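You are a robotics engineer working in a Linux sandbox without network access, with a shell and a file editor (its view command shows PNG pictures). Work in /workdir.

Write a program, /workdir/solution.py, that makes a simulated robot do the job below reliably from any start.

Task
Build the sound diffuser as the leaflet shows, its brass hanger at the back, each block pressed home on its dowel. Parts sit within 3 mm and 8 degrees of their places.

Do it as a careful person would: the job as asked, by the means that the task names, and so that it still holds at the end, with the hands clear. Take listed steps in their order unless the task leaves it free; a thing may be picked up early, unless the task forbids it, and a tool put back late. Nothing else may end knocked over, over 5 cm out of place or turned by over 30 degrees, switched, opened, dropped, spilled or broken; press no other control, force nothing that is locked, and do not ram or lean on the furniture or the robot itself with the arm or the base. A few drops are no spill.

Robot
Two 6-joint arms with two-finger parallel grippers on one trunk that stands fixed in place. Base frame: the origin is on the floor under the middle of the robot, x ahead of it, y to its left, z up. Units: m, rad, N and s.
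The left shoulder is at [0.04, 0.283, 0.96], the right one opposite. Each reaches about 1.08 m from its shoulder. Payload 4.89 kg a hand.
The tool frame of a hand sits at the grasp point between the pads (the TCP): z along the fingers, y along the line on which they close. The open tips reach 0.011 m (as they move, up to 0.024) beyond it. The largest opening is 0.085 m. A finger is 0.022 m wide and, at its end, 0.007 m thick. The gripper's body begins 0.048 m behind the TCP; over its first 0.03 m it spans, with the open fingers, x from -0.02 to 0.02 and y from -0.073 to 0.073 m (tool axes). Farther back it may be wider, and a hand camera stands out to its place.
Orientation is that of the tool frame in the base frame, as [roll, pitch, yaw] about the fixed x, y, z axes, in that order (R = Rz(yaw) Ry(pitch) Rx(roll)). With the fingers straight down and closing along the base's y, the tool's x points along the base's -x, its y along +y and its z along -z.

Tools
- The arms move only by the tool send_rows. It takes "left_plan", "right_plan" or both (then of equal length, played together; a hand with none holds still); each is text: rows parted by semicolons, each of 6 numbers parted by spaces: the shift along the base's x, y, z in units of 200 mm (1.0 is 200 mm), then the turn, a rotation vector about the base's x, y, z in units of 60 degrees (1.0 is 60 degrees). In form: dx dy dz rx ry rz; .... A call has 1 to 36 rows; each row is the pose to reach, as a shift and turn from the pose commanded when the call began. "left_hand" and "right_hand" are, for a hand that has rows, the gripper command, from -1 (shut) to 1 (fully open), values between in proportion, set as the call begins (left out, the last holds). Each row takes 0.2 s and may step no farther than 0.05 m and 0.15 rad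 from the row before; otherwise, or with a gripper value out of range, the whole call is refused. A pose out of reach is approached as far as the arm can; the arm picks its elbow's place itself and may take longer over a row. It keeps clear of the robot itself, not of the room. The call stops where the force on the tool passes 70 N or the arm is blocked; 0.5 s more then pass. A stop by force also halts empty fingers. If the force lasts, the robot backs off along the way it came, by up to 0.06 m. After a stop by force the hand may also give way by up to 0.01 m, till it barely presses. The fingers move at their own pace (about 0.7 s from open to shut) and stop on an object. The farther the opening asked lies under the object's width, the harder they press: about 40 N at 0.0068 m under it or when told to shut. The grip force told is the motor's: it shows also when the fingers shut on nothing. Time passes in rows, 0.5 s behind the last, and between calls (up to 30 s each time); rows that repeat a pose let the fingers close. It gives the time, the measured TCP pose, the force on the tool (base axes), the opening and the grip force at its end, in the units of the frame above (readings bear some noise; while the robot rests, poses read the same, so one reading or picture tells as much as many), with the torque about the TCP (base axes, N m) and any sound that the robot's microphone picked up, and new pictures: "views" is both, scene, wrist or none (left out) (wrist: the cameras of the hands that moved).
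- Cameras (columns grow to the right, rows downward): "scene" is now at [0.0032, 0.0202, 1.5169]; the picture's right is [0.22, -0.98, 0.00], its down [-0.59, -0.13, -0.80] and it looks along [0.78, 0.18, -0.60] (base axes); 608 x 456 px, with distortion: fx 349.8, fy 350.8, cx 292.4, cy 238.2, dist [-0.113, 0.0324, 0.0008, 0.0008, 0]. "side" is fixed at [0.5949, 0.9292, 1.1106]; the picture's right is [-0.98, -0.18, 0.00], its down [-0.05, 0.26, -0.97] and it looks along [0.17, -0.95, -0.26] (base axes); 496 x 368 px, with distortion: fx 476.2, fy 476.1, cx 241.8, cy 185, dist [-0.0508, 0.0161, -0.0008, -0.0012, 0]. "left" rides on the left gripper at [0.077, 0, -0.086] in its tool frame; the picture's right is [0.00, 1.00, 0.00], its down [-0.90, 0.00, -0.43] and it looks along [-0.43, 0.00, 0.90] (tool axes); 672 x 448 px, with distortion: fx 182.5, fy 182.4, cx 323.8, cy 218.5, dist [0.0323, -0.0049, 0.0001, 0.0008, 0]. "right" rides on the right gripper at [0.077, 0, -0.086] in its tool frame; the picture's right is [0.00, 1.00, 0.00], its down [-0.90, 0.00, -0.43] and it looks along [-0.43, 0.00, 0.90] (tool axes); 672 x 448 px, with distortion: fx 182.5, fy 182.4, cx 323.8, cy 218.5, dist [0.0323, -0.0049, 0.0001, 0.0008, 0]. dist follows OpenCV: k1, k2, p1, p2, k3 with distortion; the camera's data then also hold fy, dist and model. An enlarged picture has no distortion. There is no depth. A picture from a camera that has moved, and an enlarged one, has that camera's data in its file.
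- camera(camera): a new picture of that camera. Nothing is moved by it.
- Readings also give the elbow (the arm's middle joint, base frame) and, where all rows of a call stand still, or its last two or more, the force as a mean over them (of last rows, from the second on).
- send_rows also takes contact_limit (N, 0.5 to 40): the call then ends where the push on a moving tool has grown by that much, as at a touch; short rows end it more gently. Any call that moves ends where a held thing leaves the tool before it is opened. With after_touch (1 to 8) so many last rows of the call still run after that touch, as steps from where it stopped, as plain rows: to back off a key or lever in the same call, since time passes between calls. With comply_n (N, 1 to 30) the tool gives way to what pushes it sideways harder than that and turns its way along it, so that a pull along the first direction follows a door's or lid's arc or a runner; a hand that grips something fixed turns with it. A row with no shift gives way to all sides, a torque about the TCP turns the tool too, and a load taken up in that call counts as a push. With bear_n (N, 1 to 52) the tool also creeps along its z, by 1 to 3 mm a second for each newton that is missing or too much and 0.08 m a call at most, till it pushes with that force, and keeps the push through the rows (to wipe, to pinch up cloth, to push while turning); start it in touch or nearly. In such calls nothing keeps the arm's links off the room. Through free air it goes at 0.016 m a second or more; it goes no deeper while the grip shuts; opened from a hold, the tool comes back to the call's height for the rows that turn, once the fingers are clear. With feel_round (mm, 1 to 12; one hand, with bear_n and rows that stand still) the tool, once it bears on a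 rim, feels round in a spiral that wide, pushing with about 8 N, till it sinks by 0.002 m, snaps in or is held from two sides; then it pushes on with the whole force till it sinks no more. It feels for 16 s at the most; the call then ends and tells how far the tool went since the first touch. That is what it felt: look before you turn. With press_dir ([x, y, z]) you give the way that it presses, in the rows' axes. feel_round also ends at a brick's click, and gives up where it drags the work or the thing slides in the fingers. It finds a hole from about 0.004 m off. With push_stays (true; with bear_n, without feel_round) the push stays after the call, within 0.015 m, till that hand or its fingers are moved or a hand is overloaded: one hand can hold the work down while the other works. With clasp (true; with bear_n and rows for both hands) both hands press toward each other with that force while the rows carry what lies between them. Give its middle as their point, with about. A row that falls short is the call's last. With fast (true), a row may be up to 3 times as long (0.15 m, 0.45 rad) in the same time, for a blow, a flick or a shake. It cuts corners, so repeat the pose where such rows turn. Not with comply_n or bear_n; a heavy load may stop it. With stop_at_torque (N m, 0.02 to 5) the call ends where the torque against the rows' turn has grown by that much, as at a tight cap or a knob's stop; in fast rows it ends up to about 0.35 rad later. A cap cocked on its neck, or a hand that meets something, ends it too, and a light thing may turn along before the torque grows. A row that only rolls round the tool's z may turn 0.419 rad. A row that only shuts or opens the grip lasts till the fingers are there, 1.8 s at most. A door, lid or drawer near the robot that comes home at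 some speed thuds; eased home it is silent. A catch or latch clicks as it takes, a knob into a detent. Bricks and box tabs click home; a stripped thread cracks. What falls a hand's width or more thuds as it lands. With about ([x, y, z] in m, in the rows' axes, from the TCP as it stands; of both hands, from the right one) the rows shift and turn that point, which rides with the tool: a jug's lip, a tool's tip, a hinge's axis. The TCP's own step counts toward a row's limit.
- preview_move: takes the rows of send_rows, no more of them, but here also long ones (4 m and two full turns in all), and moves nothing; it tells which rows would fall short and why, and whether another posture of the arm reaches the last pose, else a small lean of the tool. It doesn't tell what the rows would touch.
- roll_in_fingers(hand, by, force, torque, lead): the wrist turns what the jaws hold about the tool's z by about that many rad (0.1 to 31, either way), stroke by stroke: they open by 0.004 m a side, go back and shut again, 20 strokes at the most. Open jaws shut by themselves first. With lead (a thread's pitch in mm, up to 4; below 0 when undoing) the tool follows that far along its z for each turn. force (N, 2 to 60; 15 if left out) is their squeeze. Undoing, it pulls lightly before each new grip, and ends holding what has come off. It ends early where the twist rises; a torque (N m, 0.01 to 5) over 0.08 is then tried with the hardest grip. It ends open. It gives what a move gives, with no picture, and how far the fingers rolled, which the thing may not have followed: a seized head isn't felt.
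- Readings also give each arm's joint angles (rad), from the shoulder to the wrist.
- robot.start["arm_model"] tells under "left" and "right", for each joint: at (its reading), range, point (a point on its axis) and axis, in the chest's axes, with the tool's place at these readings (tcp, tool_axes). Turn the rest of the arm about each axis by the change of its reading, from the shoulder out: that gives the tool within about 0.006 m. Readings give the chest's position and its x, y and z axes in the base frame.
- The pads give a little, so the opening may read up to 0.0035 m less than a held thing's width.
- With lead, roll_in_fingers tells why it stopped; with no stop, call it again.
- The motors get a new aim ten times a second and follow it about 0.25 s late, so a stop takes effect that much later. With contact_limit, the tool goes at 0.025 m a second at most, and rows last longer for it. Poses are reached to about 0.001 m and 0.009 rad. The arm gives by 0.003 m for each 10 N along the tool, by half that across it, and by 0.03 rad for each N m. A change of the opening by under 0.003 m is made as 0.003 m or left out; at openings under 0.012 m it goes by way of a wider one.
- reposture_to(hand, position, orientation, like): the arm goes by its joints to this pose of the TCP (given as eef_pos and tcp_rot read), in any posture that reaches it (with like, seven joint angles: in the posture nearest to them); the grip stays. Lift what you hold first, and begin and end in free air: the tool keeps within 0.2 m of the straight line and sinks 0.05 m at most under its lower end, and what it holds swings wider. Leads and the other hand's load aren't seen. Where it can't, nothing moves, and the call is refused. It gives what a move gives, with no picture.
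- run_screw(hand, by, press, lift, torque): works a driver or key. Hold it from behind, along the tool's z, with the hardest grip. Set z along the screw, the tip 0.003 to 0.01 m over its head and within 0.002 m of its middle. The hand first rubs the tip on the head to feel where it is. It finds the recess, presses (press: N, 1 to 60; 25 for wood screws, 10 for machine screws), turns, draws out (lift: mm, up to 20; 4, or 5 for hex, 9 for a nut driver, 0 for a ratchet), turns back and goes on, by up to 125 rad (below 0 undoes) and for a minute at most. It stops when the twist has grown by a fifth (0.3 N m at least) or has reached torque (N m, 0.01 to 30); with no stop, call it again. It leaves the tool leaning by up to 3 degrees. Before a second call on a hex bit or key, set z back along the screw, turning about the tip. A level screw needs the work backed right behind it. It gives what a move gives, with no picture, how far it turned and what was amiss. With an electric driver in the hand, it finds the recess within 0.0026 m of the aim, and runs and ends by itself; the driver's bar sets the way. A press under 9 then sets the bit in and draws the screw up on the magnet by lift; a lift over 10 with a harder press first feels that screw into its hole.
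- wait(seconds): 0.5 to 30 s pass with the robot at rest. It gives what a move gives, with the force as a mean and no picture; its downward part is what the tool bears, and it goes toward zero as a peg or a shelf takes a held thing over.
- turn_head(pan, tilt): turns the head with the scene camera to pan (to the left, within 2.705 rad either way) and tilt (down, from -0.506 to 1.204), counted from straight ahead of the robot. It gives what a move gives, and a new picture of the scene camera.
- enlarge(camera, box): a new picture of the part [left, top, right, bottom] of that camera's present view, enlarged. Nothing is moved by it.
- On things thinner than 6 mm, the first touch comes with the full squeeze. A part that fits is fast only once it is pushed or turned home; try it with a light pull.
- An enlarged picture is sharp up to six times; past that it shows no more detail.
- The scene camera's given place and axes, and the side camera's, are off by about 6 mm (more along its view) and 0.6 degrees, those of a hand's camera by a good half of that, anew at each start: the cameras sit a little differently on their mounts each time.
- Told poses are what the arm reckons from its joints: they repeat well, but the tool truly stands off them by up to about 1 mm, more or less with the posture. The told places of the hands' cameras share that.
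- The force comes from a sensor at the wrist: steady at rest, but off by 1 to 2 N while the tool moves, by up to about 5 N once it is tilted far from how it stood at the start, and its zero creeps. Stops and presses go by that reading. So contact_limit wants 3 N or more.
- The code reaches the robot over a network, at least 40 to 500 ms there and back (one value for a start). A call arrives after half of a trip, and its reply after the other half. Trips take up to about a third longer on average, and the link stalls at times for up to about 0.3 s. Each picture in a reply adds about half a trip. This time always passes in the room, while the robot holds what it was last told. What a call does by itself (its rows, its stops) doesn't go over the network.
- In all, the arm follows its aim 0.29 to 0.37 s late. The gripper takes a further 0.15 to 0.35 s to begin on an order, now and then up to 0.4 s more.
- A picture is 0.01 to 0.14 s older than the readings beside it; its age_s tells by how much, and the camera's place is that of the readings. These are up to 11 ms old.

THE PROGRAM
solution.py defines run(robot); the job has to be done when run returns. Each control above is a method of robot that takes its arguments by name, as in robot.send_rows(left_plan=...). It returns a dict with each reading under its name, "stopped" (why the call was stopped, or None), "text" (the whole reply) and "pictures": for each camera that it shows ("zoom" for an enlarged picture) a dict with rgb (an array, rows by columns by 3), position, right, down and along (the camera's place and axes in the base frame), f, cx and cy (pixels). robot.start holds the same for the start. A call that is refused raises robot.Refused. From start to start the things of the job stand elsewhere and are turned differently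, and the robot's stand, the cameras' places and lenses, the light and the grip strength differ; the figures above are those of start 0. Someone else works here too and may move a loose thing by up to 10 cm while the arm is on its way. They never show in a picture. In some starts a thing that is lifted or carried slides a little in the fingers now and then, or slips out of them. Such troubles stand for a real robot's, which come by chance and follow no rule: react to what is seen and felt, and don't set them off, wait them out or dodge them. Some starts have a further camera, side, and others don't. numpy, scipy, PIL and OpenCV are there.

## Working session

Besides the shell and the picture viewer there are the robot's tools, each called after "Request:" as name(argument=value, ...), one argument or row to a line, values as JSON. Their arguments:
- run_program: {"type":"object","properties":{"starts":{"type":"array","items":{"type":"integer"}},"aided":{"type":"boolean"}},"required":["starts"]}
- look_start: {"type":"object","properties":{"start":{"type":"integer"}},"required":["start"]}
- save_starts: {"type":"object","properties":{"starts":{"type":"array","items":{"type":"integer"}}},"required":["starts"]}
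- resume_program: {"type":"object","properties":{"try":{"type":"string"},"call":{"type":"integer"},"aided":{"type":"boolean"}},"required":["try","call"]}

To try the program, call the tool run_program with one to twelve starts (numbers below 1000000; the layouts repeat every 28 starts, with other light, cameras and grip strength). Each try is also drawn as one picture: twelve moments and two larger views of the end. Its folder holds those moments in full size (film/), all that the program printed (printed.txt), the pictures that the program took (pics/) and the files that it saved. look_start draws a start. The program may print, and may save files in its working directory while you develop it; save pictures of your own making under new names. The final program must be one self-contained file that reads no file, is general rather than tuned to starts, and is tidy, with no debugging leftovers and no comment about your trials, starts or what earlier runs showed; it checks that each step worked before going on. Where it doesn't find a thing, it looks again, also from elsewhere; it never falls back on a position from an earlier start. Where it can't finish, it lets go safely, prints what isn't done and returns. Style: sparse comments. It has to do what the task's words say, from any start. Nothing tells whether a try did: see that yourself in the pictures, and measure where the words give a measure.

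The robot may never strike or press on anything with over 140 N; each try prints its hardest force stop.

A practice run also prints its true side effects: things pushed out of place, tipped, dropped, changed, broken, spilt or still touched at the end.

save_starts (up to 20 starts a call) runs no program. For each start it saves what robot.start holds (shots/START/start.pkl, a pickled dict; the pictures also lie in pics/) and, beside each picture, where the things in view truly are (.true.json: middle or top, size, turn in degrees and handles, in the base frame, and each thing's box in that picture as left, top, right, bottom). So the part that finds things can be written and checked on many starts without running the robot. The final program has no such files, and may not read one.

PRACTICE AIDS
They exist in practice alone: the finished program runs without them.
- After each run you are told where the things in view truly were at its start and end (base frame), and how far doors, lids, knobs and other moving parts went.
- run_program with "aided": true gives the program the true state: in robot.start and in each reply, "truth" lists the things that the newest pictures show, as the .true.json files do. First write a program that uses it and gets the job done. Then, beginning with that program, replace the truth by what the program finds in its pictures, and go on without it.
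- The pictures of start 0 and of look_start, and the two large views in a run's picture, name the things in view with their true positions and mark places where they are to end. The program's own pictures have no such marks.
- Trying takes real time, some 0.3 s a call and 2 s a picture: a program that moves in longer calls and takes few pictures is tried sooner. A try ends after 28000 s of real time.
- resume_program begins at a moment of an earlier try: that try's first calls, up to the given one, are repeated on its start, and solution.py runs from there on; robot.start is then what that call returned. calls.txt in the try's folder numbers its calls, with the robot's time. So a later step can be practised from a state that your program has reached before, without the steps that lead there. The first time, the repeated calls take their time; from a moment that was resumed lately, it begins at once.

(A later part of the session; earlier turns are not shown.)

```bash
cd /workdir && cat parts/d_board.py parts/e_blocks.py parts/f_bench.py
```

```text
PITCH, DOWEL_RADIUS, DOWEL_HEIGHT = 0.04, 0.004, 0.014
DOWELS = np.array([[(1.5 - row) * PITCH, (2 - column) * PITCH, 0] for row in range(4) for column in range(5)])
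BOARD_HALF = np.array([0.086, 0.112, 0.009])
MOUNT_SPREAD = [0.0025, 0.0025, 0.005, 0.005, 0.005, 0.005]


def board_segments(eye):
    """Outlines of the dowels and of the board's top, in the board's frame, as seen from the eye."""
    near = unit((eye - DOWELS) * [1, 1, 0])

    def rim(degrees, height, radius=DOWEL_RADIUS):
        angle = np.radians(degrees)
        return DOWELS + radius * (np.cos(angle) * near + np.sin(angle) * np.cross(Z, near)) + height * Z

    pieces = [(rim(side, 0.001), rim(side, 0.011)) for side in (90, -90)]
    pieces += [(rim(a, 0), rim(a + 35, 0)) for a in (-35, 0)]
    pieces += [(rim(a, DOWEL_HEIGHT, 0.003), rim(a + 35, DOWEL_HEIGHT, 0.003)) for a in (145, 180)]
    segments, normals = box_segments(BOARD_HALF, 0.007)
    top = segments[np.any(normals[..., 2] > 0, axis=1)] - BOARD_HALF[2] * Z
    return np.concatenate([*(np.stack(piece, 1) for piece in pieces), top])


def spot_board(view, around, span=0.36):
    """The board pose whose grid of dowels best matches the picture's small busy spots, and its score."""
    busy = np.hypot(*np.gradient(cv2.GaussianBlur(np.log(view.image.mean(-1) + 20), (0, 0), 0.7)))
    kernel = np.zeros((61, 81), np.float32)
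    kernel[::10, ::10] = -1 / 43
    kernel[::20, ::20] = 1 / 20
    steps = np.arange(-span - 0.1, span + 0.1, 0.002)
    grid = np.stack(np.broadcast_arrays(steps[:, None], steps, DOWEL_HEIGHT / 2), -1)
    best = (-1.0, None)
    for lift, turn in itertools.product(np.arange(-0.09, 0.1, 0.03), np.arange(-0.3, 0.31, 0.06)):
        T = pose(rot(turn * Z), around + lift * Z)
        uv = view.project(apply(T, grid))
        level = np.log(cv2.GaussianBlur(view.sample(uv, busy), (0, 0), 1.7) + 0.004)
        level = 0.6 * np.tanh((level - cv2.blur(level, (20, 20))) / 0.6) * view.inside(uv)
        score = cv2.filter2D(level, -1, kernel)[50:-50, 50:-50]
        at = np.unravel_index(score.argmax(), score.shape)
        if score[at] > best[0]:
            best = (score[at], T @ pose(p=[*steps[np.add(at, 50)], 0]))
    return best[1], best[0]


def best_shifts(view, segments, span, depth=0.0, count=1):
    """The distinct shifts across (and along) the line of sight that lay the most segments on edges."""
    ray = segments.mean((0, 1)) - view.eye
    right = unit(np.cross(view.T[:3, 1], ray))
    steps = np.arange(-round(span / 0.0012), round(span / 0.0012) + 1) * 0.0012
    depths = np.arange(-round(depth / 0.02), round(depth / 0.02) + 1) * 0.02
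    shifts = np.array(list(itertools.product(steps, steps, depths))) @ [right, unit(np.cross(ray, right)), ray]
    score = view.edginess(segments.mean(1) + shifts[:, None], unit(segments[:, 1] - segments[:, 0])).mean(1)
    best = []
    while len(best) < count and score.max() > -1:
        best.append(shifts[score.argmax()])
        score[np.linalg.norm(np.cross(shifts - best[-1], unit(ray)), axis=1) < 0.002] = -1
    return best


def board_marks(view, board, placed=(), boxes=()):
    """The edges of the board, its dowels and its blocks that the view sees, in the board's frame."""
    screens = [*boxes, *(block.box for block in placed)]
    dowels = apply(board, board_segments(apply(inv(board), view.eye)))
    blocks = [outline(view, block.kind, block.T, screens)[2] for block in placed]
    return apply(inv(board), np.concatenate([dowels[view.sees(dowels.mean(1), screens)], *blocks]))


def fit_board(view, guess, prior, span, depth=0.0, marks=None):
    """The board's pose as this view sees it, with its covariance and the number of edges that agree."""
    def visible(T):
        local = board_marks(view, T) if marks is None else marks[view.sees(apply(T, marks.mean(1)))]
        return view, local, apply(T, local)

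    def fit(T):
        x, covariance, share = fit_edges(lambda x: [visible(nudged(T, x))],
                                         lambda x, v, p: v.project(apply(nudged(T, x), p)),
                                         np.zeros(6), prior, (0.003, 0.002, 0.0015, 0.001, 0.001))
        return nudged(T, x), covariance, share * len(visible(T)[1])

    if len(visible(guess)[1]) < 20:
        return guess, np.diag(np.square(prior)), 0
    return max((fit(shifted(guess, shift)) for shift in best_shifts(view, visible(guess)[2], span, depth, 6)),
               key=lambda result: result[2])


def calibrate(sightings, guess, felt=None):
    """The level board pose and the cameras' mounts that best explain the sightings and the felt height."""
    cameras = list(dict.fromkeys(view.hand for view, _, _ in sightings))
    spread = np.r_[1, 1, 1, 1, np.outer([1 if hand else 2 for hand in cameras], MOUNT_SPREAD).ravel()]

    def unpack(x):
        mounts = {hand: nudged(np.eye(4), x[4 + 6 * i:10 + 6 * i]) for i, hand in enumerate(cameras)}
        return nudged(level(guess), [*x[:3], 0, 0, x[3]]), mounts

    def misses(x):
        board, mounts = unpack(x)
        out = [x / spread, [] if felt is None else [(board[2, 3] - felt) / 0.0004]]
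        for view, seen, covariance in sightings:
            T = view.T @ inv(view.told @ mounts[view.hand]) @ board
            miss = np.r_[T[:3, 3] - seen[:3, 3], rotvec(T[:3, :3] @ seen[:3, :3].T)]
            total = 4 * covariance + np.diag(np.repeat([0.0006, 0.0015], 3) ** 2)
            out.append(np.linalg.solve(np.linalg.cholesky(total), miss))
        return np.concatenate(out)

    return unpack(least_squares(misses, np.zeros(len(spread)), x_scale=0.003, loss="soft_l1", f_scale=2).x)


NAMES = ("red", "natural", "teal", "brown")
WIDTH = 0.038
HALVES = np.array([[WIDTH, WIDTH, length] for length in (0.03, 0.05, 0.07, 0.09)]) / 2
OUTLINES = [box_segments(half) for half in HALVES]
EDGES, EDGE_FACES = box_segments(np.ones(3), 0.6)
FACE_NORMALS = np.repeat(np.vstack([np.eye(3), -np.eye(3)]), 4, axis=0)
FACE_POINTS = np.array([n + 0.6 * c * (n == 0) for n in FACE_NORMALS[::4] for c in CORNERS if c @ n > 0])
FLIP = pose(rot(np.pi * X))


class Block:
    """A block's z axis runs from its hole to its blind end."""

    def __init__(self, kind, T):
        self.kind, self.T, self.half = kind, T, HALVES[kind]
        self.certainty, self.inspected = 0.0, False
        self.slot = None

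    @property
    def box(self):
        return self.T, self.half

    @property
    def place(self):
        return self.T[:3, 3]

    def corners(self, margin=0.0):
        return apply(self.T, CORNERS * (self.half + margin))

    def seek_hole(self, views, boxes):
        """Weighs what the views show of the two end faces, and turns the frame to suit."""
        for view in views:
            self.certainty += hole_vote(view, self.T, self.half, boxes) - hole_vote(view, self.T @ FLIP, self.half, boxes)
        if self.certainty < 0:
            self.T, self.certainty = self.T @ FLIP, -self.certainty


def hole_vote(view, T, half, boxes):
    """Above zero where the view shows a hole in the face at -z, below zero where it shows none."""
    grid = np.stack(np.meshgrid(*[np.linspace(-0.011, 0.011, 23)] * 2, [-half[2]]), -1)[:, :, 0]
    radius, points = np.linalg.norm(grid[..., :2], axis=-1), apply(T, grid)
    square = -T[:3, 2] @ unit(view.eye - points[11, 11])
    sharp = square * view.f / np.linalg.norm(view.eye - points[11, 11])
    if square < 0.22 or sharp < 300 or not view.sees(points[radius < 0.011][::5], boxes).all():
        return 0.0
    patch = cv2.GaussianBlur(view.sample(view.project(points)).mean(-1), (0, 0), 1)
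    ring = (radius > 0.007) & (radius < 0.011)
    rest = patch - grid @ np.linalg.lstsq(grid[ring], patch[ring], rcond=None)[0]
    middle, around = (np.sqrt(np.mean(rest[part] ** 2)) / (patch[ring].mean() + 3) for part in (radius < 0.005, ring))
    if middle > 0.105:
        return float(np.clip(middle / around - 2.8, 0, 2))
    return -float(np.clip((0.085 - middle) / 0.025, 0, 2) * np.clip(square / 0.4, 0, 1) ** 2)


def outline(view, kind, T, boxes):
    """The pieces of a block's edges that the view sees, in the block's frame and in the room."""
    segments, normals = OUTLINES[kind]
    local = segments[facing(segments, normals, apply(inv(T), view.eye)).max(1) > 0.12]
    local = local[view.sees(apply(T, local.mean(1)), boxes)]
    return view, local, apply(T, local)


def evidence(views, T, kinds, boxes=()):
    """For many block poses: the share of edges seen, the share of the right colour, and how much shows."""
    R, half = T[:, :3, :3], HALVES[kinds][:, None]
    sums = np.zeros((4, len(T)))
    for view in views:
        at = np.nonzero(view.inside(view.project(T[:, :3, 3]), -80))[0]
        eye = (view.eye - T[at, None, :3, 3]) @ R[at]
        for row, points, normals in ((0, EDGES.mean(1), EDGE_FACES), (2, FACE_POINTS, FACE_NORMALS[:, None])):
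            points = points * half[at]
            i, j = np.nonzero(dot(normals, unit(eye - points)[:, :, None]).max(-1) > 0.15)
            world = dot(R[at[i]], points[i, j, None]) + T[at[i], :3, 3]
            seen = view.sees(world, boxes)
            i, j, world = at[i[seen]], j[seen], world[seen]
            if row == 0:
                value = view.edginess(world, dot(R[i], unit(EDGES[j, 1] - EDGES[j, 0])[:, None]))
            else:
                value = view.sample(view.project(world), view.tint)[np.arange(len(i)), kinds[i]]
            sums[row:row + 2] += np.bincount(i, value, len(T)), np.bincount(i, minlength=len(T))
    return sums[0] / (sums[1] + 4), sums[2] / (sums[3] + 1), sums[1]


def merit(views, T, kinds, boxes):
    edges, colour, count = evidence(views, T, kinds, boxes)
    return edges * colour * count / (count + 15)


def space_lines(views, floor, boxes):
    """Straight edges that two views agree on and the others don't speak against, with their colours."""
    lines, tints = [np.zeros((0, 2, 3))], [np.zeros((0, 4), bool)]
    for a, b in itertools.combinations(views, 2):
        base = b.eye - a.eye
        if np.linalg.norm(base) < 0.04:
            continue
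        rays_a, rays_b = (v.strokes[0] @ v.T[:3, :3].T for v in (a, b))
        planes_a, planes_b = (unit(np.cross(rays[:, 0], rays[:, 1])) for rays in (rays_a, rays_b))
        i, j = np.nonzero((a.strokes[1] @ b.strokes[1].T) & (np.abs(planes_a @ planes_b.T) < 0.985))
        depth = (planes_b[j] @ base)[:, None] / (dot(rays_a[i], planes_b[j, None]) + 1e-12)
        ends = a.eye + depth[..., None] * rays_a[i]
        keep = np.all((depth > 0.03) & (ends[..., 2] > floor - 0.004) & (ends[..., 2] < floor + 0.16), axis=1)
        i, j, ends = i[keep], j[keep], ends[keep]
        depth = -(planes_a[i] @ base)[:, None] / (dot(rays_b[j], planes_a[i, None]) + 1e-12)
        along, length = unit(ends[:, 1] - ends[:, 0]), np.linalg.norm(ends[:, 1] - ends[:, 0], axis=1)
        other = np.sort(dot(b.eye + depth[..., None] * rays_b[j] - ends[:, :1], along[:, None]), axis=1)
        low, high = np.maximum(other[:, 0], 0), np.minimum(other[:, 1], length)
        whole = np.maximum(other[:, 1], length) - np.minimum(other[:, 0], 0)
        keep = (high - low > 0.014) & (high - low > 0.55 * whole) & (whole < 0.1) & (depth.min(1) > 0.03)
        lines.append((ends[:, :1] + np.stack([low, high], 1)[..., None] * along[:, None])[keep])
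        tints.append((a.strokes[1][i] & b.strokes[1][j])[keep])
    lines, tints = np.concatenate(lines), np.concatenate(tints)
    points = np.einsum("sk,nkd->nsd", [[0.8, 0.2], [0.5, 0.5], [0.2, 0.8]], lines)
    along, support = unit(lines[:, 1] - lines[:, 0]), np.zeros(len(lines))
    for view in views:
        support += ((view.edginess(points, along[:, None]) - 0.3) * view.sees(points, boxes)).mean(1)
    support *= np.sqrt(np.linalg.norm(lines[:, 1] - lines[:, 0], axis=1))
    order = np.argsort(-support)[:np.sum(support > 0)]
    key = np.round(np.hstack([lines.mean(1) / 0.004, np.abs(along) * 4, tints]))[order]
    order = order[np.sort(np.unique(key, axis=0, return_index=True)[1])][:2500]
    return lines[order], tints[order]


def guess_blocks(lines, tints, floor):
    """Every block pose that has two of the lines as edges at one corner."""
    along, middle = unit(lines[:, 1] - lines[:, 0]), lines.mean(1)
    i, j = np.nonzero(np.triu((np.abs(along @ along.T) < 0.12) & (tints @ tints.T)))
    offset, third = middle[j] - middle[i], unit(np.cross(along[i], along[j]))
    to_a, to_b = -dot(offset, along[i]), dot(offset, along[j])
    halves = np.linalg.norm(lines[:, 1] - lines[:, 0], axis=1) / 2
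    spans = np.stack([np.abs(to_a) + halves[i], np.abs(to_b) + halves[j], 0 * to_a], 1)
    keep = ((np.abs(dot(offset, third)) < 0.003) & (np.abs(to_a) > halves[i] - 0.003) & (np.abs(to_b) > halves[j] - 0.003)
            & (spans.max(1) < 0.095))
    a, b = along[i] * np.sign(to_a)[:, None], along[j] * np.sign(to_b)[:, None]
    corner = (middle[i] + middle[j] - np.abs(to_a)[:, None] * a - np.abs(to_b)[:, None] * b) / 2
    plus, minus = unit(a + b), unit(a - b)
    poses, kinds = [], []
    for kind, long, side in itertools.product(range(4), range(3), (1, -1)):
        size = 2 * np.roll(HALVES[kind], long + 1)
        at = keep & tints[i, kind] & tints[j, kind] & np.all(spans < size + 0.004, axis=1)
        axes = np.stack([unit(plus[at] + minus[at]), unit(plus[at] - minus[at]), side * third[at]], 1)
        centre = corner[at] + size / 2 @ axes
        z, x = axes[:, long], axes[:, long - 1]
        lowest = centre[:, 2] - np.abs(axes[..., 2]) @ size / 2
        poses.append(pose(np.stack([x, np.cross(z, x), z], -1), centre)[(lowest > floor - 0.005) & (lowest < floor + 0.125)])
        kinds.append(np.full(len(poses[-1]), kind))
    poses, kinds = np.concatenate(poses), np.concatenate(kinds)
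    key = np.round(np.column_stack([kinds, poses[:, :3, 3] / 0.003, np.abs(poses[:, :3, 2]) * 8]))
    first = np.unique(key, axis=0, return_index=True)[1]
    return poses[first], kinds[first]


def fit_block(views, kind, T, boxes, prior=(0.003, 0.003, 0.003, 0.06, 0.06, 0.06), reaches=(0.003, 0.002, 0.0012)):
    views = [view for view in views if view.inside(view.project(T[:3, 3]), -80)]
    x = fit_edges(lambda x: [outline(view, kind, nudged(T, x), boxes) for view in views],
                  lambda x, view, points: view.project(apply(nudged(T, x), points)), np.zeros(6), prior, reaches)[0]
    return nudged(T, x)


def fit_held(views, marks, kind, tool, grasp, boxes):
    """A held block's pose, measured against the marks in the same pictures, and the views trued by them."""
    def held(x):
        return tool @ nudged(inv(grasp), x[:6])

    def truing(x, view):
        return nudged(view.T, x[6 + 6 * views.index(view):][:6]) @ inv(view.T)

    def place(x, view, points):
        world = np.where(points[..., 3:] > 0, apply(held(x), points[..., :3]), points[..., :3])
        return apply(inv(truing(x, view)), world)

    def sights(x):
        for view, fixed in zip(views, marks):
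            own = outline(view, kind, held(x), boxes)[1]
            points = np.concatenate([np.insert(own, 3, 1, axis=-1), np.insert(fixed, 3, 0, axis=-1)])
            yield view, points, place(x, view, points)

    prior = np.r_[0.004, 0.0015, 0.004, 0.008, 0.08, 0.008, np.tile(np.repeat([0.0008, 0.002], 3), len(views))]
    x = fit_edges(sights, lambda x, view, points: view.project(place(x, view, points)),
                  np.zeros(len(prior)), prior, (0.004, 0.003, 0.002, 0.0012, 0.001))[0]
    return held(x), [view.moved(truing(x, view)) for view in views]


def find_blocks(views, floor, solids, known, wanted):
    """Up to the wanted number of each kind of block, apart from the solids and the known blocks."""
    found, wanted = [], list(wanted)
    boxes = solids + [block.box for block in known]
    poses, kinds = guess_blocks(*space_lines(views, floor, boxes), floor)
    for bar in (0.6, 0.5, 0.42):
        keep = (clearance((poses, HALVES[kinds]), boxes) > -0.005) & (np.take(wanted, kinds) > 0)
        poses, kinds = poses[keep], kinds[keep]
        merits = merit(views, poses, kinds, boxes)
        for i in np.argsort(-merits)[:np.sum(merits > 0.6 * bar)]:
            kind = kinds[i]
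            if wanted[kind] and -0.005 < clearance((poses[i:i + 1], HALVES[kind]), boxes)[0] < 0.014:
                T = fit_block(views, kind, poses[i], boxes)
                if merit(views, T[None], kinds[i:i + 1], boxes)[0] > bar:
                    found.append(Block(kind, T))
                    boxes = boxes + [found[-1].box]
                    wanted[kind] -= 1
    for block in found:
        block.seek_hole(views, [box for box in boxes if box[0] is not block.T])
    return found


TRAY, TABLE = -0.018, -0.027


def chroma(colours):
    """Redness, yellowness and lightness on a logarithmic scale."""
    r, g, b = np.moveaxis(np.log(colours + 8), -1, 0)
    return np.stack([r - g, g - b, g], -1)


def read_plan(view):
    """The kind of block on each dowel, from the leaflet's view from above; None where it isn't legible."""
    tone = chroma(cv2.GaussianBlur(view.image, (0, 0), 0.8))
    for dark in (4.9, 4.6, 4.3):
        ink = np.uint8((np.abs(tone[..., :2]).max(-1) > 0.22) | (tone[..., 2] < dark))
        count, labels, stats, _ = cv2.connectedComponentsWithStats(cv2.morphologyEx(ink, cv2.MORPH_OPEN, np.ones((4, 4))))
        for label in np.nonzero(stats[1:, cv2.CC_STAT_AREA] > 1500)[0] + 1:
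            rim = max(cv2.findContours(np.uint8(labels == label), cv2.RETR_EXTERNAL, cv2.CHAIN_APPROX_NONE)[0], key=len)
            hull = cv2.approxPolyDP(cv2.convexHull(rim), 2, True)[:, 0].astype(np.float32)
            if not 4 <= len(hull) <= 14:
                continue
            quad = max((np.array(q) for q in itertools.combinations(hull, 4)), key=cv2.contourArea)
            for turn in range(4):
                plan = read_grid(view, tone, ink, np.roll(quad, turn, axis=0))
                if plan is not None:
                    return plan
    return None


def read_grid(view, tone, ink, quad):
    """Reads the drawing with these corners (clockwise from the back left) if it shows hanger and blocks."""
    H = cv2.getPerspectiveTransform(np.float32(BOARD_HALF[:2] * [[1, 1], [1, -1], [-1, -1], [-1, 1]]), quad)

    def at(points, image):
        return view.sample(cv2.perspectiveTransform(np.float32(points).reshape(-1, 1, 2), H).reshape(np.shape(points)), image)

    if list(at([[0.096, 0.013], [0.096, -0.013], [-0.096, 0.013], [-0.096, -0.013]], ink) > 0) != [1, 1, 0, 0]:
        return None
    cells = at(DOWELS[:, None, :2] + 0.008 * CORNERS[::2, :2], tone)
    red, yellow, light = cells.mean(1).T
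    likeness = np.stack([red - yellow / 2, light + yellow, -red, -light], 1)
    likeness = (likeness - likeness.mean(0)) / (likeness.std(0) + 1e-6)
    plan = linear_sum_assignment(np.repeat(likeness, 5, axis=1), maximize=True)[1] // 5
    means = np.array([cells[plan == kind].mean((0, 1)) for kind in range(4)])
    distances = np.linalg.norm(cells[:, :, None] - means, axis=-1)
    apart = np.sort(np.linalg.norm(means[:, None] - means, axis=-1))[:, 1].min()
    return plan if apart > 0.3 and np.all(distances.argmin(-1) == plan[:, None]) else None


def hanger_at_back(views, board):
    """Whether the back edge of the board shows more brass than the front edge."""
    lead = 0.0
    for view in views:
        points = apply(board, [[[x, y, 0.002] for y in (-0.013, -0.009, 0.009, 0.013)] for x in (0.095, -0.095)])
        if view.sees(points).all():
            lead += np.subtract(*chroma(view.sample(view.project(points)))[..., 1].mean(1))
    return lead > 0


def table_tones(views, board, points, boxes):
    """The median tone of points given in the board's frame, over the views that see them."""
    points = apply(board, points)
    tones = np.ma.array([chroma(view.sample(view.project(points))) for view in views])
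    tones[~np.array([view.sees(points, boxes) for view in views])] = np.ma.masked
    return np.ma.median(tones, axis=0).filled(np.nan)


def jig_boxes(board):
    cleats = [box([0.046 * sx, 0.072 * sy, TRAY], [0.098 * sx, 0.124 * sy, -0.007], board) for sx, sy in CORNERS[::2, :2]]
    return [box(-BOARD_HALF * [1, 1, 2], BOARD_HALF * [1, 1, 0], board), *cleats,
            box([-2, -2, TABLE - 0.3], [2, 2, TABLE], board)]


def measure_bench(views, board, boxes):
    """The grey tray's extent in the board's frame, and boxes round the leaflet and round other clutter."""
    xs, ys = np.arange(-0.3, 0.3, 0.003), np.arange(-0.6, 0.6, 0.003)
    grid = np.stack(np.broadcast_arrays(xs[:, None], ys, TRAY), -1)
    tone = table_tones(views, board, grid, boxes)
    grey, wood = np.abs(tone[..., :2]).max(-1) < 0.25, tone[..., 1] > 0.28
    extent = []
    for axis, steps, across in ((0, xs, np.abs(ys) < 0.25), (1, ys, np.abs(xs + 0.04) < 0.1)):
        lead = np.compress(across, grey * 1.0 - wood, axis=1 - axis).sum(1 - axis)
        ends = steps[(lead < 0) & (np.abs(steps) > BOARD_HALF[axis] + 0.015)]
        extent.append([ends[ends < 0].max(initial=steps[0]) - 0.002, ends[ends > 0].min(initial=steps[-1]) + 0.002])
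    low, high = np.array(extent).T

    grid[..., 2] = TABLE
    tone = table_tones(views, board, grid, boxes)
    beside = np.any((grid[..., :2] < low - 0.015) | (grid[..., :2] > high + 0.015), axis=-1)
    strange = np.linalg.norm(tone[..., :2] - np.nanmedian(tone[beside & wood], axis=0)[:2], axis=-1) > 0.28
    strange = cv2.morphologyEx(np.uint8(strange & beside), cv2.MORPH_OPEN, np.ones((5, 5))) > 0
    behind = strange[:, np.abs(ys) < 0.15].mean(1) * (xs > 0) > 0.3
    back = xs[behind].min(initial=high[0] + 0.1) - 0.005
    clutter = []
    for side, edge in ((-1, low[1]), (1, high[1])):
        spots = grid[strange & (side * ys > side * edge) & (xs[:, None] > low[0]) & (xs[:, None] < back)]
        if len(spots):
            clutter.append(box([spots[:, 0].min(), side * (side * spots[:, 1]).min(), TABLE], [1, side, TABLE + 0.07], board))
    return low, high, box([back, -1, TABLE], [1, 1, TABLE + 0.32], board), clutter
```

```bash
cd /workdir && cat parts/g_plan.py
```

```text
APPROACH, REGRASP = 0.05, 15.0
MARGINS = np.r_[[0.0025] * 8, [0.004] * 4, [0.01] * 3]
QUARTERS = pose(rot(np.outer(range(4), Z) * np.pi / 2))
ATTITUDES = np.array([tool_down([0, 0, 0], lean, heading * np.pi / 4, roll * np.pi / 2)
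                      for lean in (0.3, 0.6, 0.9, 1.15) for heading in range(-3, 4) for roll in range(4)
                      if lean < 0.7 or roll % 2 == 0])
Move = collections.namedtuple("Move", "cost hand block grasp target slot")


@functools.cache
def grasps(kind):
    """Tool poses in a block's frame by grasp and quarter turn, how poorly each grasp holds, and its family."""
    half, tip = HALVES[kind], fingertip(WIDTH)
    pad = np.array([[x, 0, tip - z] for x in np.arange(-0.01, 0.011, 0.002) for z in np.arange(0.001, 0.038, 0.002)])
    palm = gripper_boxes(WIDTH)[8:] + [box([-0.02, -0.02, -0.1], [0.02, 0.02, tip - 0.042])]
    families, found = itertools.product(np.radians(np.arange(0, 91, 7.5)), (0, np.pi), (np.eye(4), FLIP)), []
    for family, (lean, roll, end) in enumerate(families):
        shallow = itertools.product((0.022, half[2] + 0.013), (0.004, -0.003)) if lean > 0.7 else ()
        for depth, reach in [*itertools.product((0.013, 0.016, 0.022, half[2] + 0.013), (0.011, 0.015)), *shallow]:
            T = tool_down([0, 0, 0], lean, 0, roll)
            corners = tip_corners(T, WIDTH)
            T = shifted(T, [reach - corners[:, 0].max(), 0, half[2] - depth - corners[:, 2].min()])
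            patch = apply(T, pad)
            patch = patch[np.all(np.abs(patch) < half, axis=1)]
            if len(patch) >= 40 and clearance((inv(T)[None], half), palm)[0] > 0.002:
                poor = max(0, 80 - len(patch)) / 10 + np.abs(patch.mean(0)) @ [250, 0, 25]
                found.append((QUARTERS @ end @ T, poor, family))
    return tuple(np.array(part) for part in zip(*found))


def turning_time(a, b):
    return 1.4 * np.abs(a - b).max(-1)


def possible(ratings):
    return any(np.isfinite(cost).any() for cost, _ in ratings)


def best_pair(first, second):
    """The cheapest grasp and quarter turns that suit two ratings: cost, grasp, turn here, turn there."""
    rows = np.nonzero(np.isfinite(first[0].min(1) + second[0].min(1)))[0]
    if not len(rows):
        return np.inf, 0, 0, 0
    total = first[0][rows, :, None] + second[0][rows, None] + turning_time(first[1][rows, :, None], second[1][rows, None])
    row, here, there = np.unravel_index(total.argmin(), total.shape)
    return total.min(), rows[row], here, there


def viewpoint(hand, target, toward, distance, obstacles, screens=()):
    """A free pose from which the hand's camera sees the target from about that direction, or None."""
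    ways = np.array([rot(azimuth * Z) @ rot(-elevation * Y) @ X for azimuth in np.radians(range(0, 360, 15))
                     for elevation in np.radians((22, 32, 45, 60))])
    ways, scales = np.repeat(ways[ways @ toward > 0.6], 3, axis=0), np.tile([0.85, 1, 1.25], np.sum(ways @ toward > 0.6))
    eyes = target + ways * distance * scales[:, None]
    tools = pose(ATTITUDES[:, :3, :3], eyes[:, None] - (ATTITUDES @ CAMERA)[:, :3, 3])
    u, v, w = np.einsum("ed,adk->kea", -ways, (ATTITUDES @ CAMERA)[:, :3, :3])
    clear = clearance(link_box(target + 0.025 * ways, eyes, 0.005), screens) > 0
    i, j = np.nonzero(clear[:, None] & (np.abs(u) < 0.7 * w) & (v < -0.18 * w) & (v > -0.7 * w))
    q, able, _ = hand.kin.solve(tools[i, j])
    cost = 30 * (1 - ways[i] @ toward) + 3 * np.abs(scales[i] - 1) + 0.5 * turning_time(q, hand.kin.solve(hand.aim)[0])
    tools = tools[i, j][able][np.argsort(cost[able])]
    for first in range(0, len(tools), 100):
        free = clearance(hand.shape(tools[first:first + 100]), obstacles).min(1) > 0.025
        if free.any():
            return tools[first + free.argmax()]
    return None


class Bench:
    """What stands where on the table, and the moves that are possible among it."""

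    def __init__(self, hands, board, plan):
        self.hands, self.board, self.plan = hands, board, plan
        self.blocks, self.tray = [], None
        self.surroundings = self.fences() + [box([0.15, -1, TABLE], [1, 1, 0.3], board)]

    def fences(self):
        """The arms keep out of the unseen room beside the table."""
        return [box([-0.75, y * side, -1], [x, 2 * side, top], self.board)
                for side in (1, -1) for x, y, top in ((-0.44, 0.49, 0.25), (1, 0.72, 0.6))]

    def measure(self, views):
        """Finds the tray and what stands round it."""
        boxes = jig_boxes(self.board)[:-1] + [(block.T, block.half + 0.003) for block in self.blocks]
        low, high, wall, clutter = measure_bench(views, self.board, boxes)
        self.tray = box([*low, TABLE], [*high, TRAY], self.board)
        self.surroundings = self.fences() + [wall, *clutter]

    def carry(self, board):
        """Takes on a new pose of the board, and of the tray and the blocks along with it."""
        motion, self.board = board @ inv(self.board), board
        for block in self.blocks:
            block.T = motion @ block.T
        if self.tray:
            self.tray = motion @ self.tray[0], self.tray[1]

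    def loose(self, kind=None):
        return [block for block in self.blocks if block.slot is None and kind in (None, block.kind)]

    def placed(self):
        return [block for block in self.blocks if block.slot is not None]

    def open_slots(self, kind=None):
        filled = {block.slot for block in self.blocks}
        return [slot for slot, wanted in enumerate(self.plan) if slot not in filled and kind in (None, wanted)]

    def seat(self, slot):
        return self.board @ pose(p=DOWELS[slot] + HALVES[self.plan[slot]][2] * Z)

    def to_come(self, slots):
        return [(self.seat(slot), HALVES[self.plan[slot]]) for slot in slots]

    def hover(self, slot):
        """How high a block's foot has to be to clear what stands round its dowel."""
        near = [block for block in self.placed() if np.linalg.norm(DOWELS[block.slot] - DOWELS[slot]) < 1.5 * PITCH]
        return max([DOWEL_HEIGHT] + [2 * block.half[2] for block in near]) + 0.011 + SLIDE

    def solids(self, *without):
        return jig_boxes(self.board) + [block.box for block in self.blocks if block not in without]

    def obstacles(self, *without):
        dowels = [box(at - DOWEL_RADIUS, at + [DOWEL_RADIUS, DOWEL_RADIUS, DOWEL_HEIGHT], self.board)
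                  for at in DOWELS[self.open_slots()]]
        return self.solids(*without) + dowels + self.surroundings + ([self.tray] if self.tray else [])

    def rate(self, hand, tools, obstacles, lift=APPROACH, slack=0.0, opening=OPEN):
        """A cost in seconds (infinite where it can't be done) of coming down to each tool pose, and its joint angles."""
        other = self.hands[hand is self.hands[0]]
        obstacles = obstacles + other.boxes(other.park, 0.04)[8::2]

        def room(poses):
            parts = np.array_split(poses, 1 + len(poses) // 400)
            return np.concatenate([(clearance(hand.shape(part, opening), obstacles, 0.016) - MARGINS).min(1) for part in parts])

        cost, q = np.full(tools.shape[:-2], np.inf), np.zeros((*tools.shape[:-2], 6))
        able = (tools[..., 2, 2] < -0.1) & (np.abs(tools[..., 2, 1]) < 0.75)
        reserve = 0.004 if slack else 0.014
        q[able], able[able] = hand.kin.solve(tools[able], reserve)[:2]
        able[able] = hand.kin.solve(raised(tools[able], lift), reserve)[1]
        tools = tools[able]
        spare, tilted = room(tools), np.abs(tools[:, 2, 1]) > 0.1
        if tilted.any():
            spare[tilted] = np.min([spare[tilted], *(room(raised(tools[tilted], h)) for h in (0.02, 0.04))], axis=0)
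        across = -hand.side * (tools[:, 1, 3] - 0.2 * tools[:, 1, 2] - self.board[1, 3] / 2)
        strain = np.maximum(0, [1.5 - spare / 0.003, 5.5 * (tools[:, 2, 2] + 0.62), 20 * (across - 0.05)])
        cost[able] = np.where(spare > -slack, strain.sum(0), np.inf)
        return cost, q

    def rate_block(self, block, obstacles, slack=0.0):
        """For each hand, the cost of going to the block and taking it with each grasp."""
        tools, poor, _ = grasps(block.kind)
        ratings = [self.rate(hand, block.T @ tools, obstacles, slack=slack) for hand in self.hands]
        return [(cost + poor[:, None] + turning_time(q, hand.kin.solve(hand.aim)[0]), q)
                for hand, (cost, q) in zip(self.hands, ratings)]

    def rate_slot(self, slot, obstacles, slack=0.0):
        """For each hand, the cost of each grasp at the slot; fingers that close across the board are preferred."""
        tools = self.seat(slot) @ grasps(self.plan[slot])[0]
        ratings = [self.rate(hand, tools, obstacles, self.hover(slot), slack) for hand in self.hands]
        return [(cost + 4 * np.abs(tools[..., :3, 1] @ self.board[:3, 0]), q) for cost, q in ratings]

    def in_the_way(self, block, kind):
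        """Whether a block has landed on the board, or would be walled in by the blocks to come."""
        if clearance((block.T[None], block.half), [box(-BOARD_HALF * [1, 1, 0] + 0.005, BOARD_HALF - 0.005 + Z, self.board)])[0] < 0:
            return True
        walls = self.to_come([slot for slot in self.open_slots() if self.plan[slot] <= kind])
        return (block.T[2, 2] < 0.9 and clearance((block.T[None], block.half), walls, 0.1)[0] < 0.06
                and not possible(self.rate_block(block, self.obstacles(*self.loose()) + walls)))

    def next_move(self, kind):
        """The move that fills the rearmost open slot of this kind, or that prepares for it."""
        for block in sorted(self.loose(), key=lambda block: -block.place[2]):
            move = self.shift_aside(block) if self.in_the_way(block, kind) else None
            if move:
                return move
        blocks = self.loose(kind)
        slots = self.open_slots(kind)[:len(blocks)]
        for slack in (0.0, 0.002, 0.005):
            sources = [self.rate_block(block, self.obstacles(block), slack) for block in blocks]
            others = self.obstacles(*(blocks if slack else ()))
            seats = [self.rate_slot(slot, others + self.to_come(slots[:i]), slack) for i, slot in enumerate(slots)]
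            pairs = [[[best_pair(*ratings) for ratings in zip(source, seat)] for source in sources] for seat in seats]
            stuck = np.array([not possible(source) for source in sources])
            costs = np.minimum(np.array(pairs)[..., 0].min(-1), 2 * REGRASP * (1 + stuck))
            costs[0] *= 1.1
            chosen = linear_sum_assignment(costs)[1][0]
            block, side = blocks[chosen], np.argmin([pair[0] for pair in pairs[0][chosen]])
            cost, row, here, there = pairs[0][chosen][side]
            if np.isfinite(cost):
                turns = grasps(kind)[0][row]
                target = self.seat(slots[0]) @ turns[there] @ inv(turns[here])
                return Move(cost, self.hands[side], block, turns[here], target, slots[0])
            move = self.unblock(block) if stuck[chosen] else self.restage(block, sources[chosen], seats[0], slack)
            if move:
                return move
        return None

    def unblock(self, block):
        """A move that takes away a neighbour which keeps the fingers from the block."""
        near = sorted(self.loose(), key=lambda other: np.linalg.norm(other.place - block.place))[1:5]
        for group in [[other] for other in near] + [near]:
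            if possible(self.rate_block(block, self.obstacles(block, *group))):
                for other in group:
                    move = self.shift_aside(other, [(block.T, block.half + 0.04)])
                    if move:
                        return move
        return None

    def shift_aside(self, block, avoid=()):
        seat = self.rate_slot(self.open_slots(block.kind)[0], self.obstacles(*self.loose()))
        return self.restage(block, self.rate_block(block, self.obstacles(block)), seat, avoid=avoid)

    def resting_places(self, block, avoid=()):
        """Roomy poses on the tray for the block, standing or lying."""
        T, half = self.tray
        grid = np.array(list(itertools.product(*(np.arange(-h, h, 0.012) for h in half[:2]), [half[2]])))
        others = [other for other in [*self.solids(block), *self.surroundings, *avoid] if other[0][2, 3] > T[2, 3]]
        places = []
        for R in [np.eye(3), rot(np.pi / 4 * Z), *(rot(np.outer(range(12), Z) * np.pi / 6) @ rot(np.pi / 2 * Y))]:
            extent = np.abs(R) @ block.half
            spots = grid[np.all(np.abs(grid[:, :2]) + 0.8 * extent[:2] + 0.005 < half[:2], axis=1)]
            poses = T @ pose(R, spots + extent[2] * Z)
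            spare = clearance((poses, block.half), others, 0.04)
            worth = (spare > 0.012) * (1 + spare - 0.3 * spots[:, 0])
            for _ in range(8):
                if worth.any():
                    places.append(poses[worth.argmax()])
                    worth[np.linalg.norm(spots - spots[worth.argmax()], axis=1) < 0.07] = 0
        return np.array(places).reshape(-1, 4, 4)

    def restage(self, block, source, seat, slack=0.0, avoid=()):
        """The move to a place on the tray from which the block is best taken on to its seat."""
        if not possible(source):
            return None
        tools, poor, family = grasps(block.kind)
        places = self.resting_places(block, avoid)
        obstacles = self.obstacles(block) + self.to_come([slot for slot in self.open_slots() if self.plan[slot] <= block.kind])

        def legs(hand, cost, q):
            order = np.argsort(cost.min(1))[:np.isfinite(cost.min(1)).sum()]
            rows = order[np.unique(family[order], return_index=True)[1]]
            ratings = self.rate(hand, places[:, None, None] @ tools[rows], obstacles, slack=slack)
            return rows, [best_pair((cost[rows], q[rows]), rating) for rating in zip(*ratings)]

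        onward = np.min([[pair[0] for pair in legs(hand, cost + poor[:, None], q)[1]]
                         for hand, (cost, q) in zip(self.hands, seat)], axis=0)
        handy = 100 * (places[:, 0, 3] - self.board[0, 3]) + 30 * np.abs(places[:, 1, 3]) + 10 * places[:, 0, 2]
        onward = np.minimum(onward, 4 * REGRASP + handy)
        moves = []
        for hand, (cost, q) in zip(self.hands, source):
            rows, pairs = legs(hand, cost, q)
            for place, later, (first, row, here, there) in zip(places, onward, pairs):
                if np.isfinite(first):
                    turns = tools[rows[row]]
                    moves.append(Move(first + later, hand, block, turns[here], place @ turns[there] @ inv(turns[here]), None))
        return min(moves, key=lambda move: move.cost, default=None)

    def refuge(self, hand):
        """Where the hand can put down what it holds."""
        places = np.concatenate([self.resting_places(hand.held), hand.held.T[None]])[:, None] @ QUARTERS
        cost, q = self.rate(hand, places @ hand.grasp, self.obstacles(hand.held))
        cost += turning_time(q, hand.kin.solve(hand.aim)[0]) + 3 * (1 - places[..., 2, 2])
        return places[np.unravel_index(cost.argmin(), cost.shape)] if np.isfinite(cost.min()) else hand.held.T

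    def poke(self, points):
        """The hand and tool pose that best set the shut fingertips down on one of the points."""
        tools = np.array([pose(self.board[:3, :3]) @ tool_down([0, 0, 0], lean, heading, roll)
                          for lean in np.arange(0.1, 1.1, 0.15) for heading in (-0.4, 0, 0.4) for roll in (0, np.pi)])
        lowest = [min(corners, key=lambda corner: corner[2]) for corners in tip_corners(tools, 0)]
        tools = pose(tools[:, :3, :3], np.array(points)[:, None] - lowest).reshape(-1, 4, 4)
        options = []
        for hand in self.hands:
            cost, q = self.rate(hand, shifted(tools, 0.006 * Z), self.obstacles(), opening=0)
            cost += turning_time(q, hand.kin.solve(hand.aim)[0]) + 8 * (1 + tools[:, 2, 2])
            options.append((cost.min(), hand, tools[cost.argmin()]))
        cost, hand, tool = min(options, key=lambda option: option[0])
        if not np.isfinite(cost):
            raise Trouble("no room for the fingertips")
        return hand, tool
```

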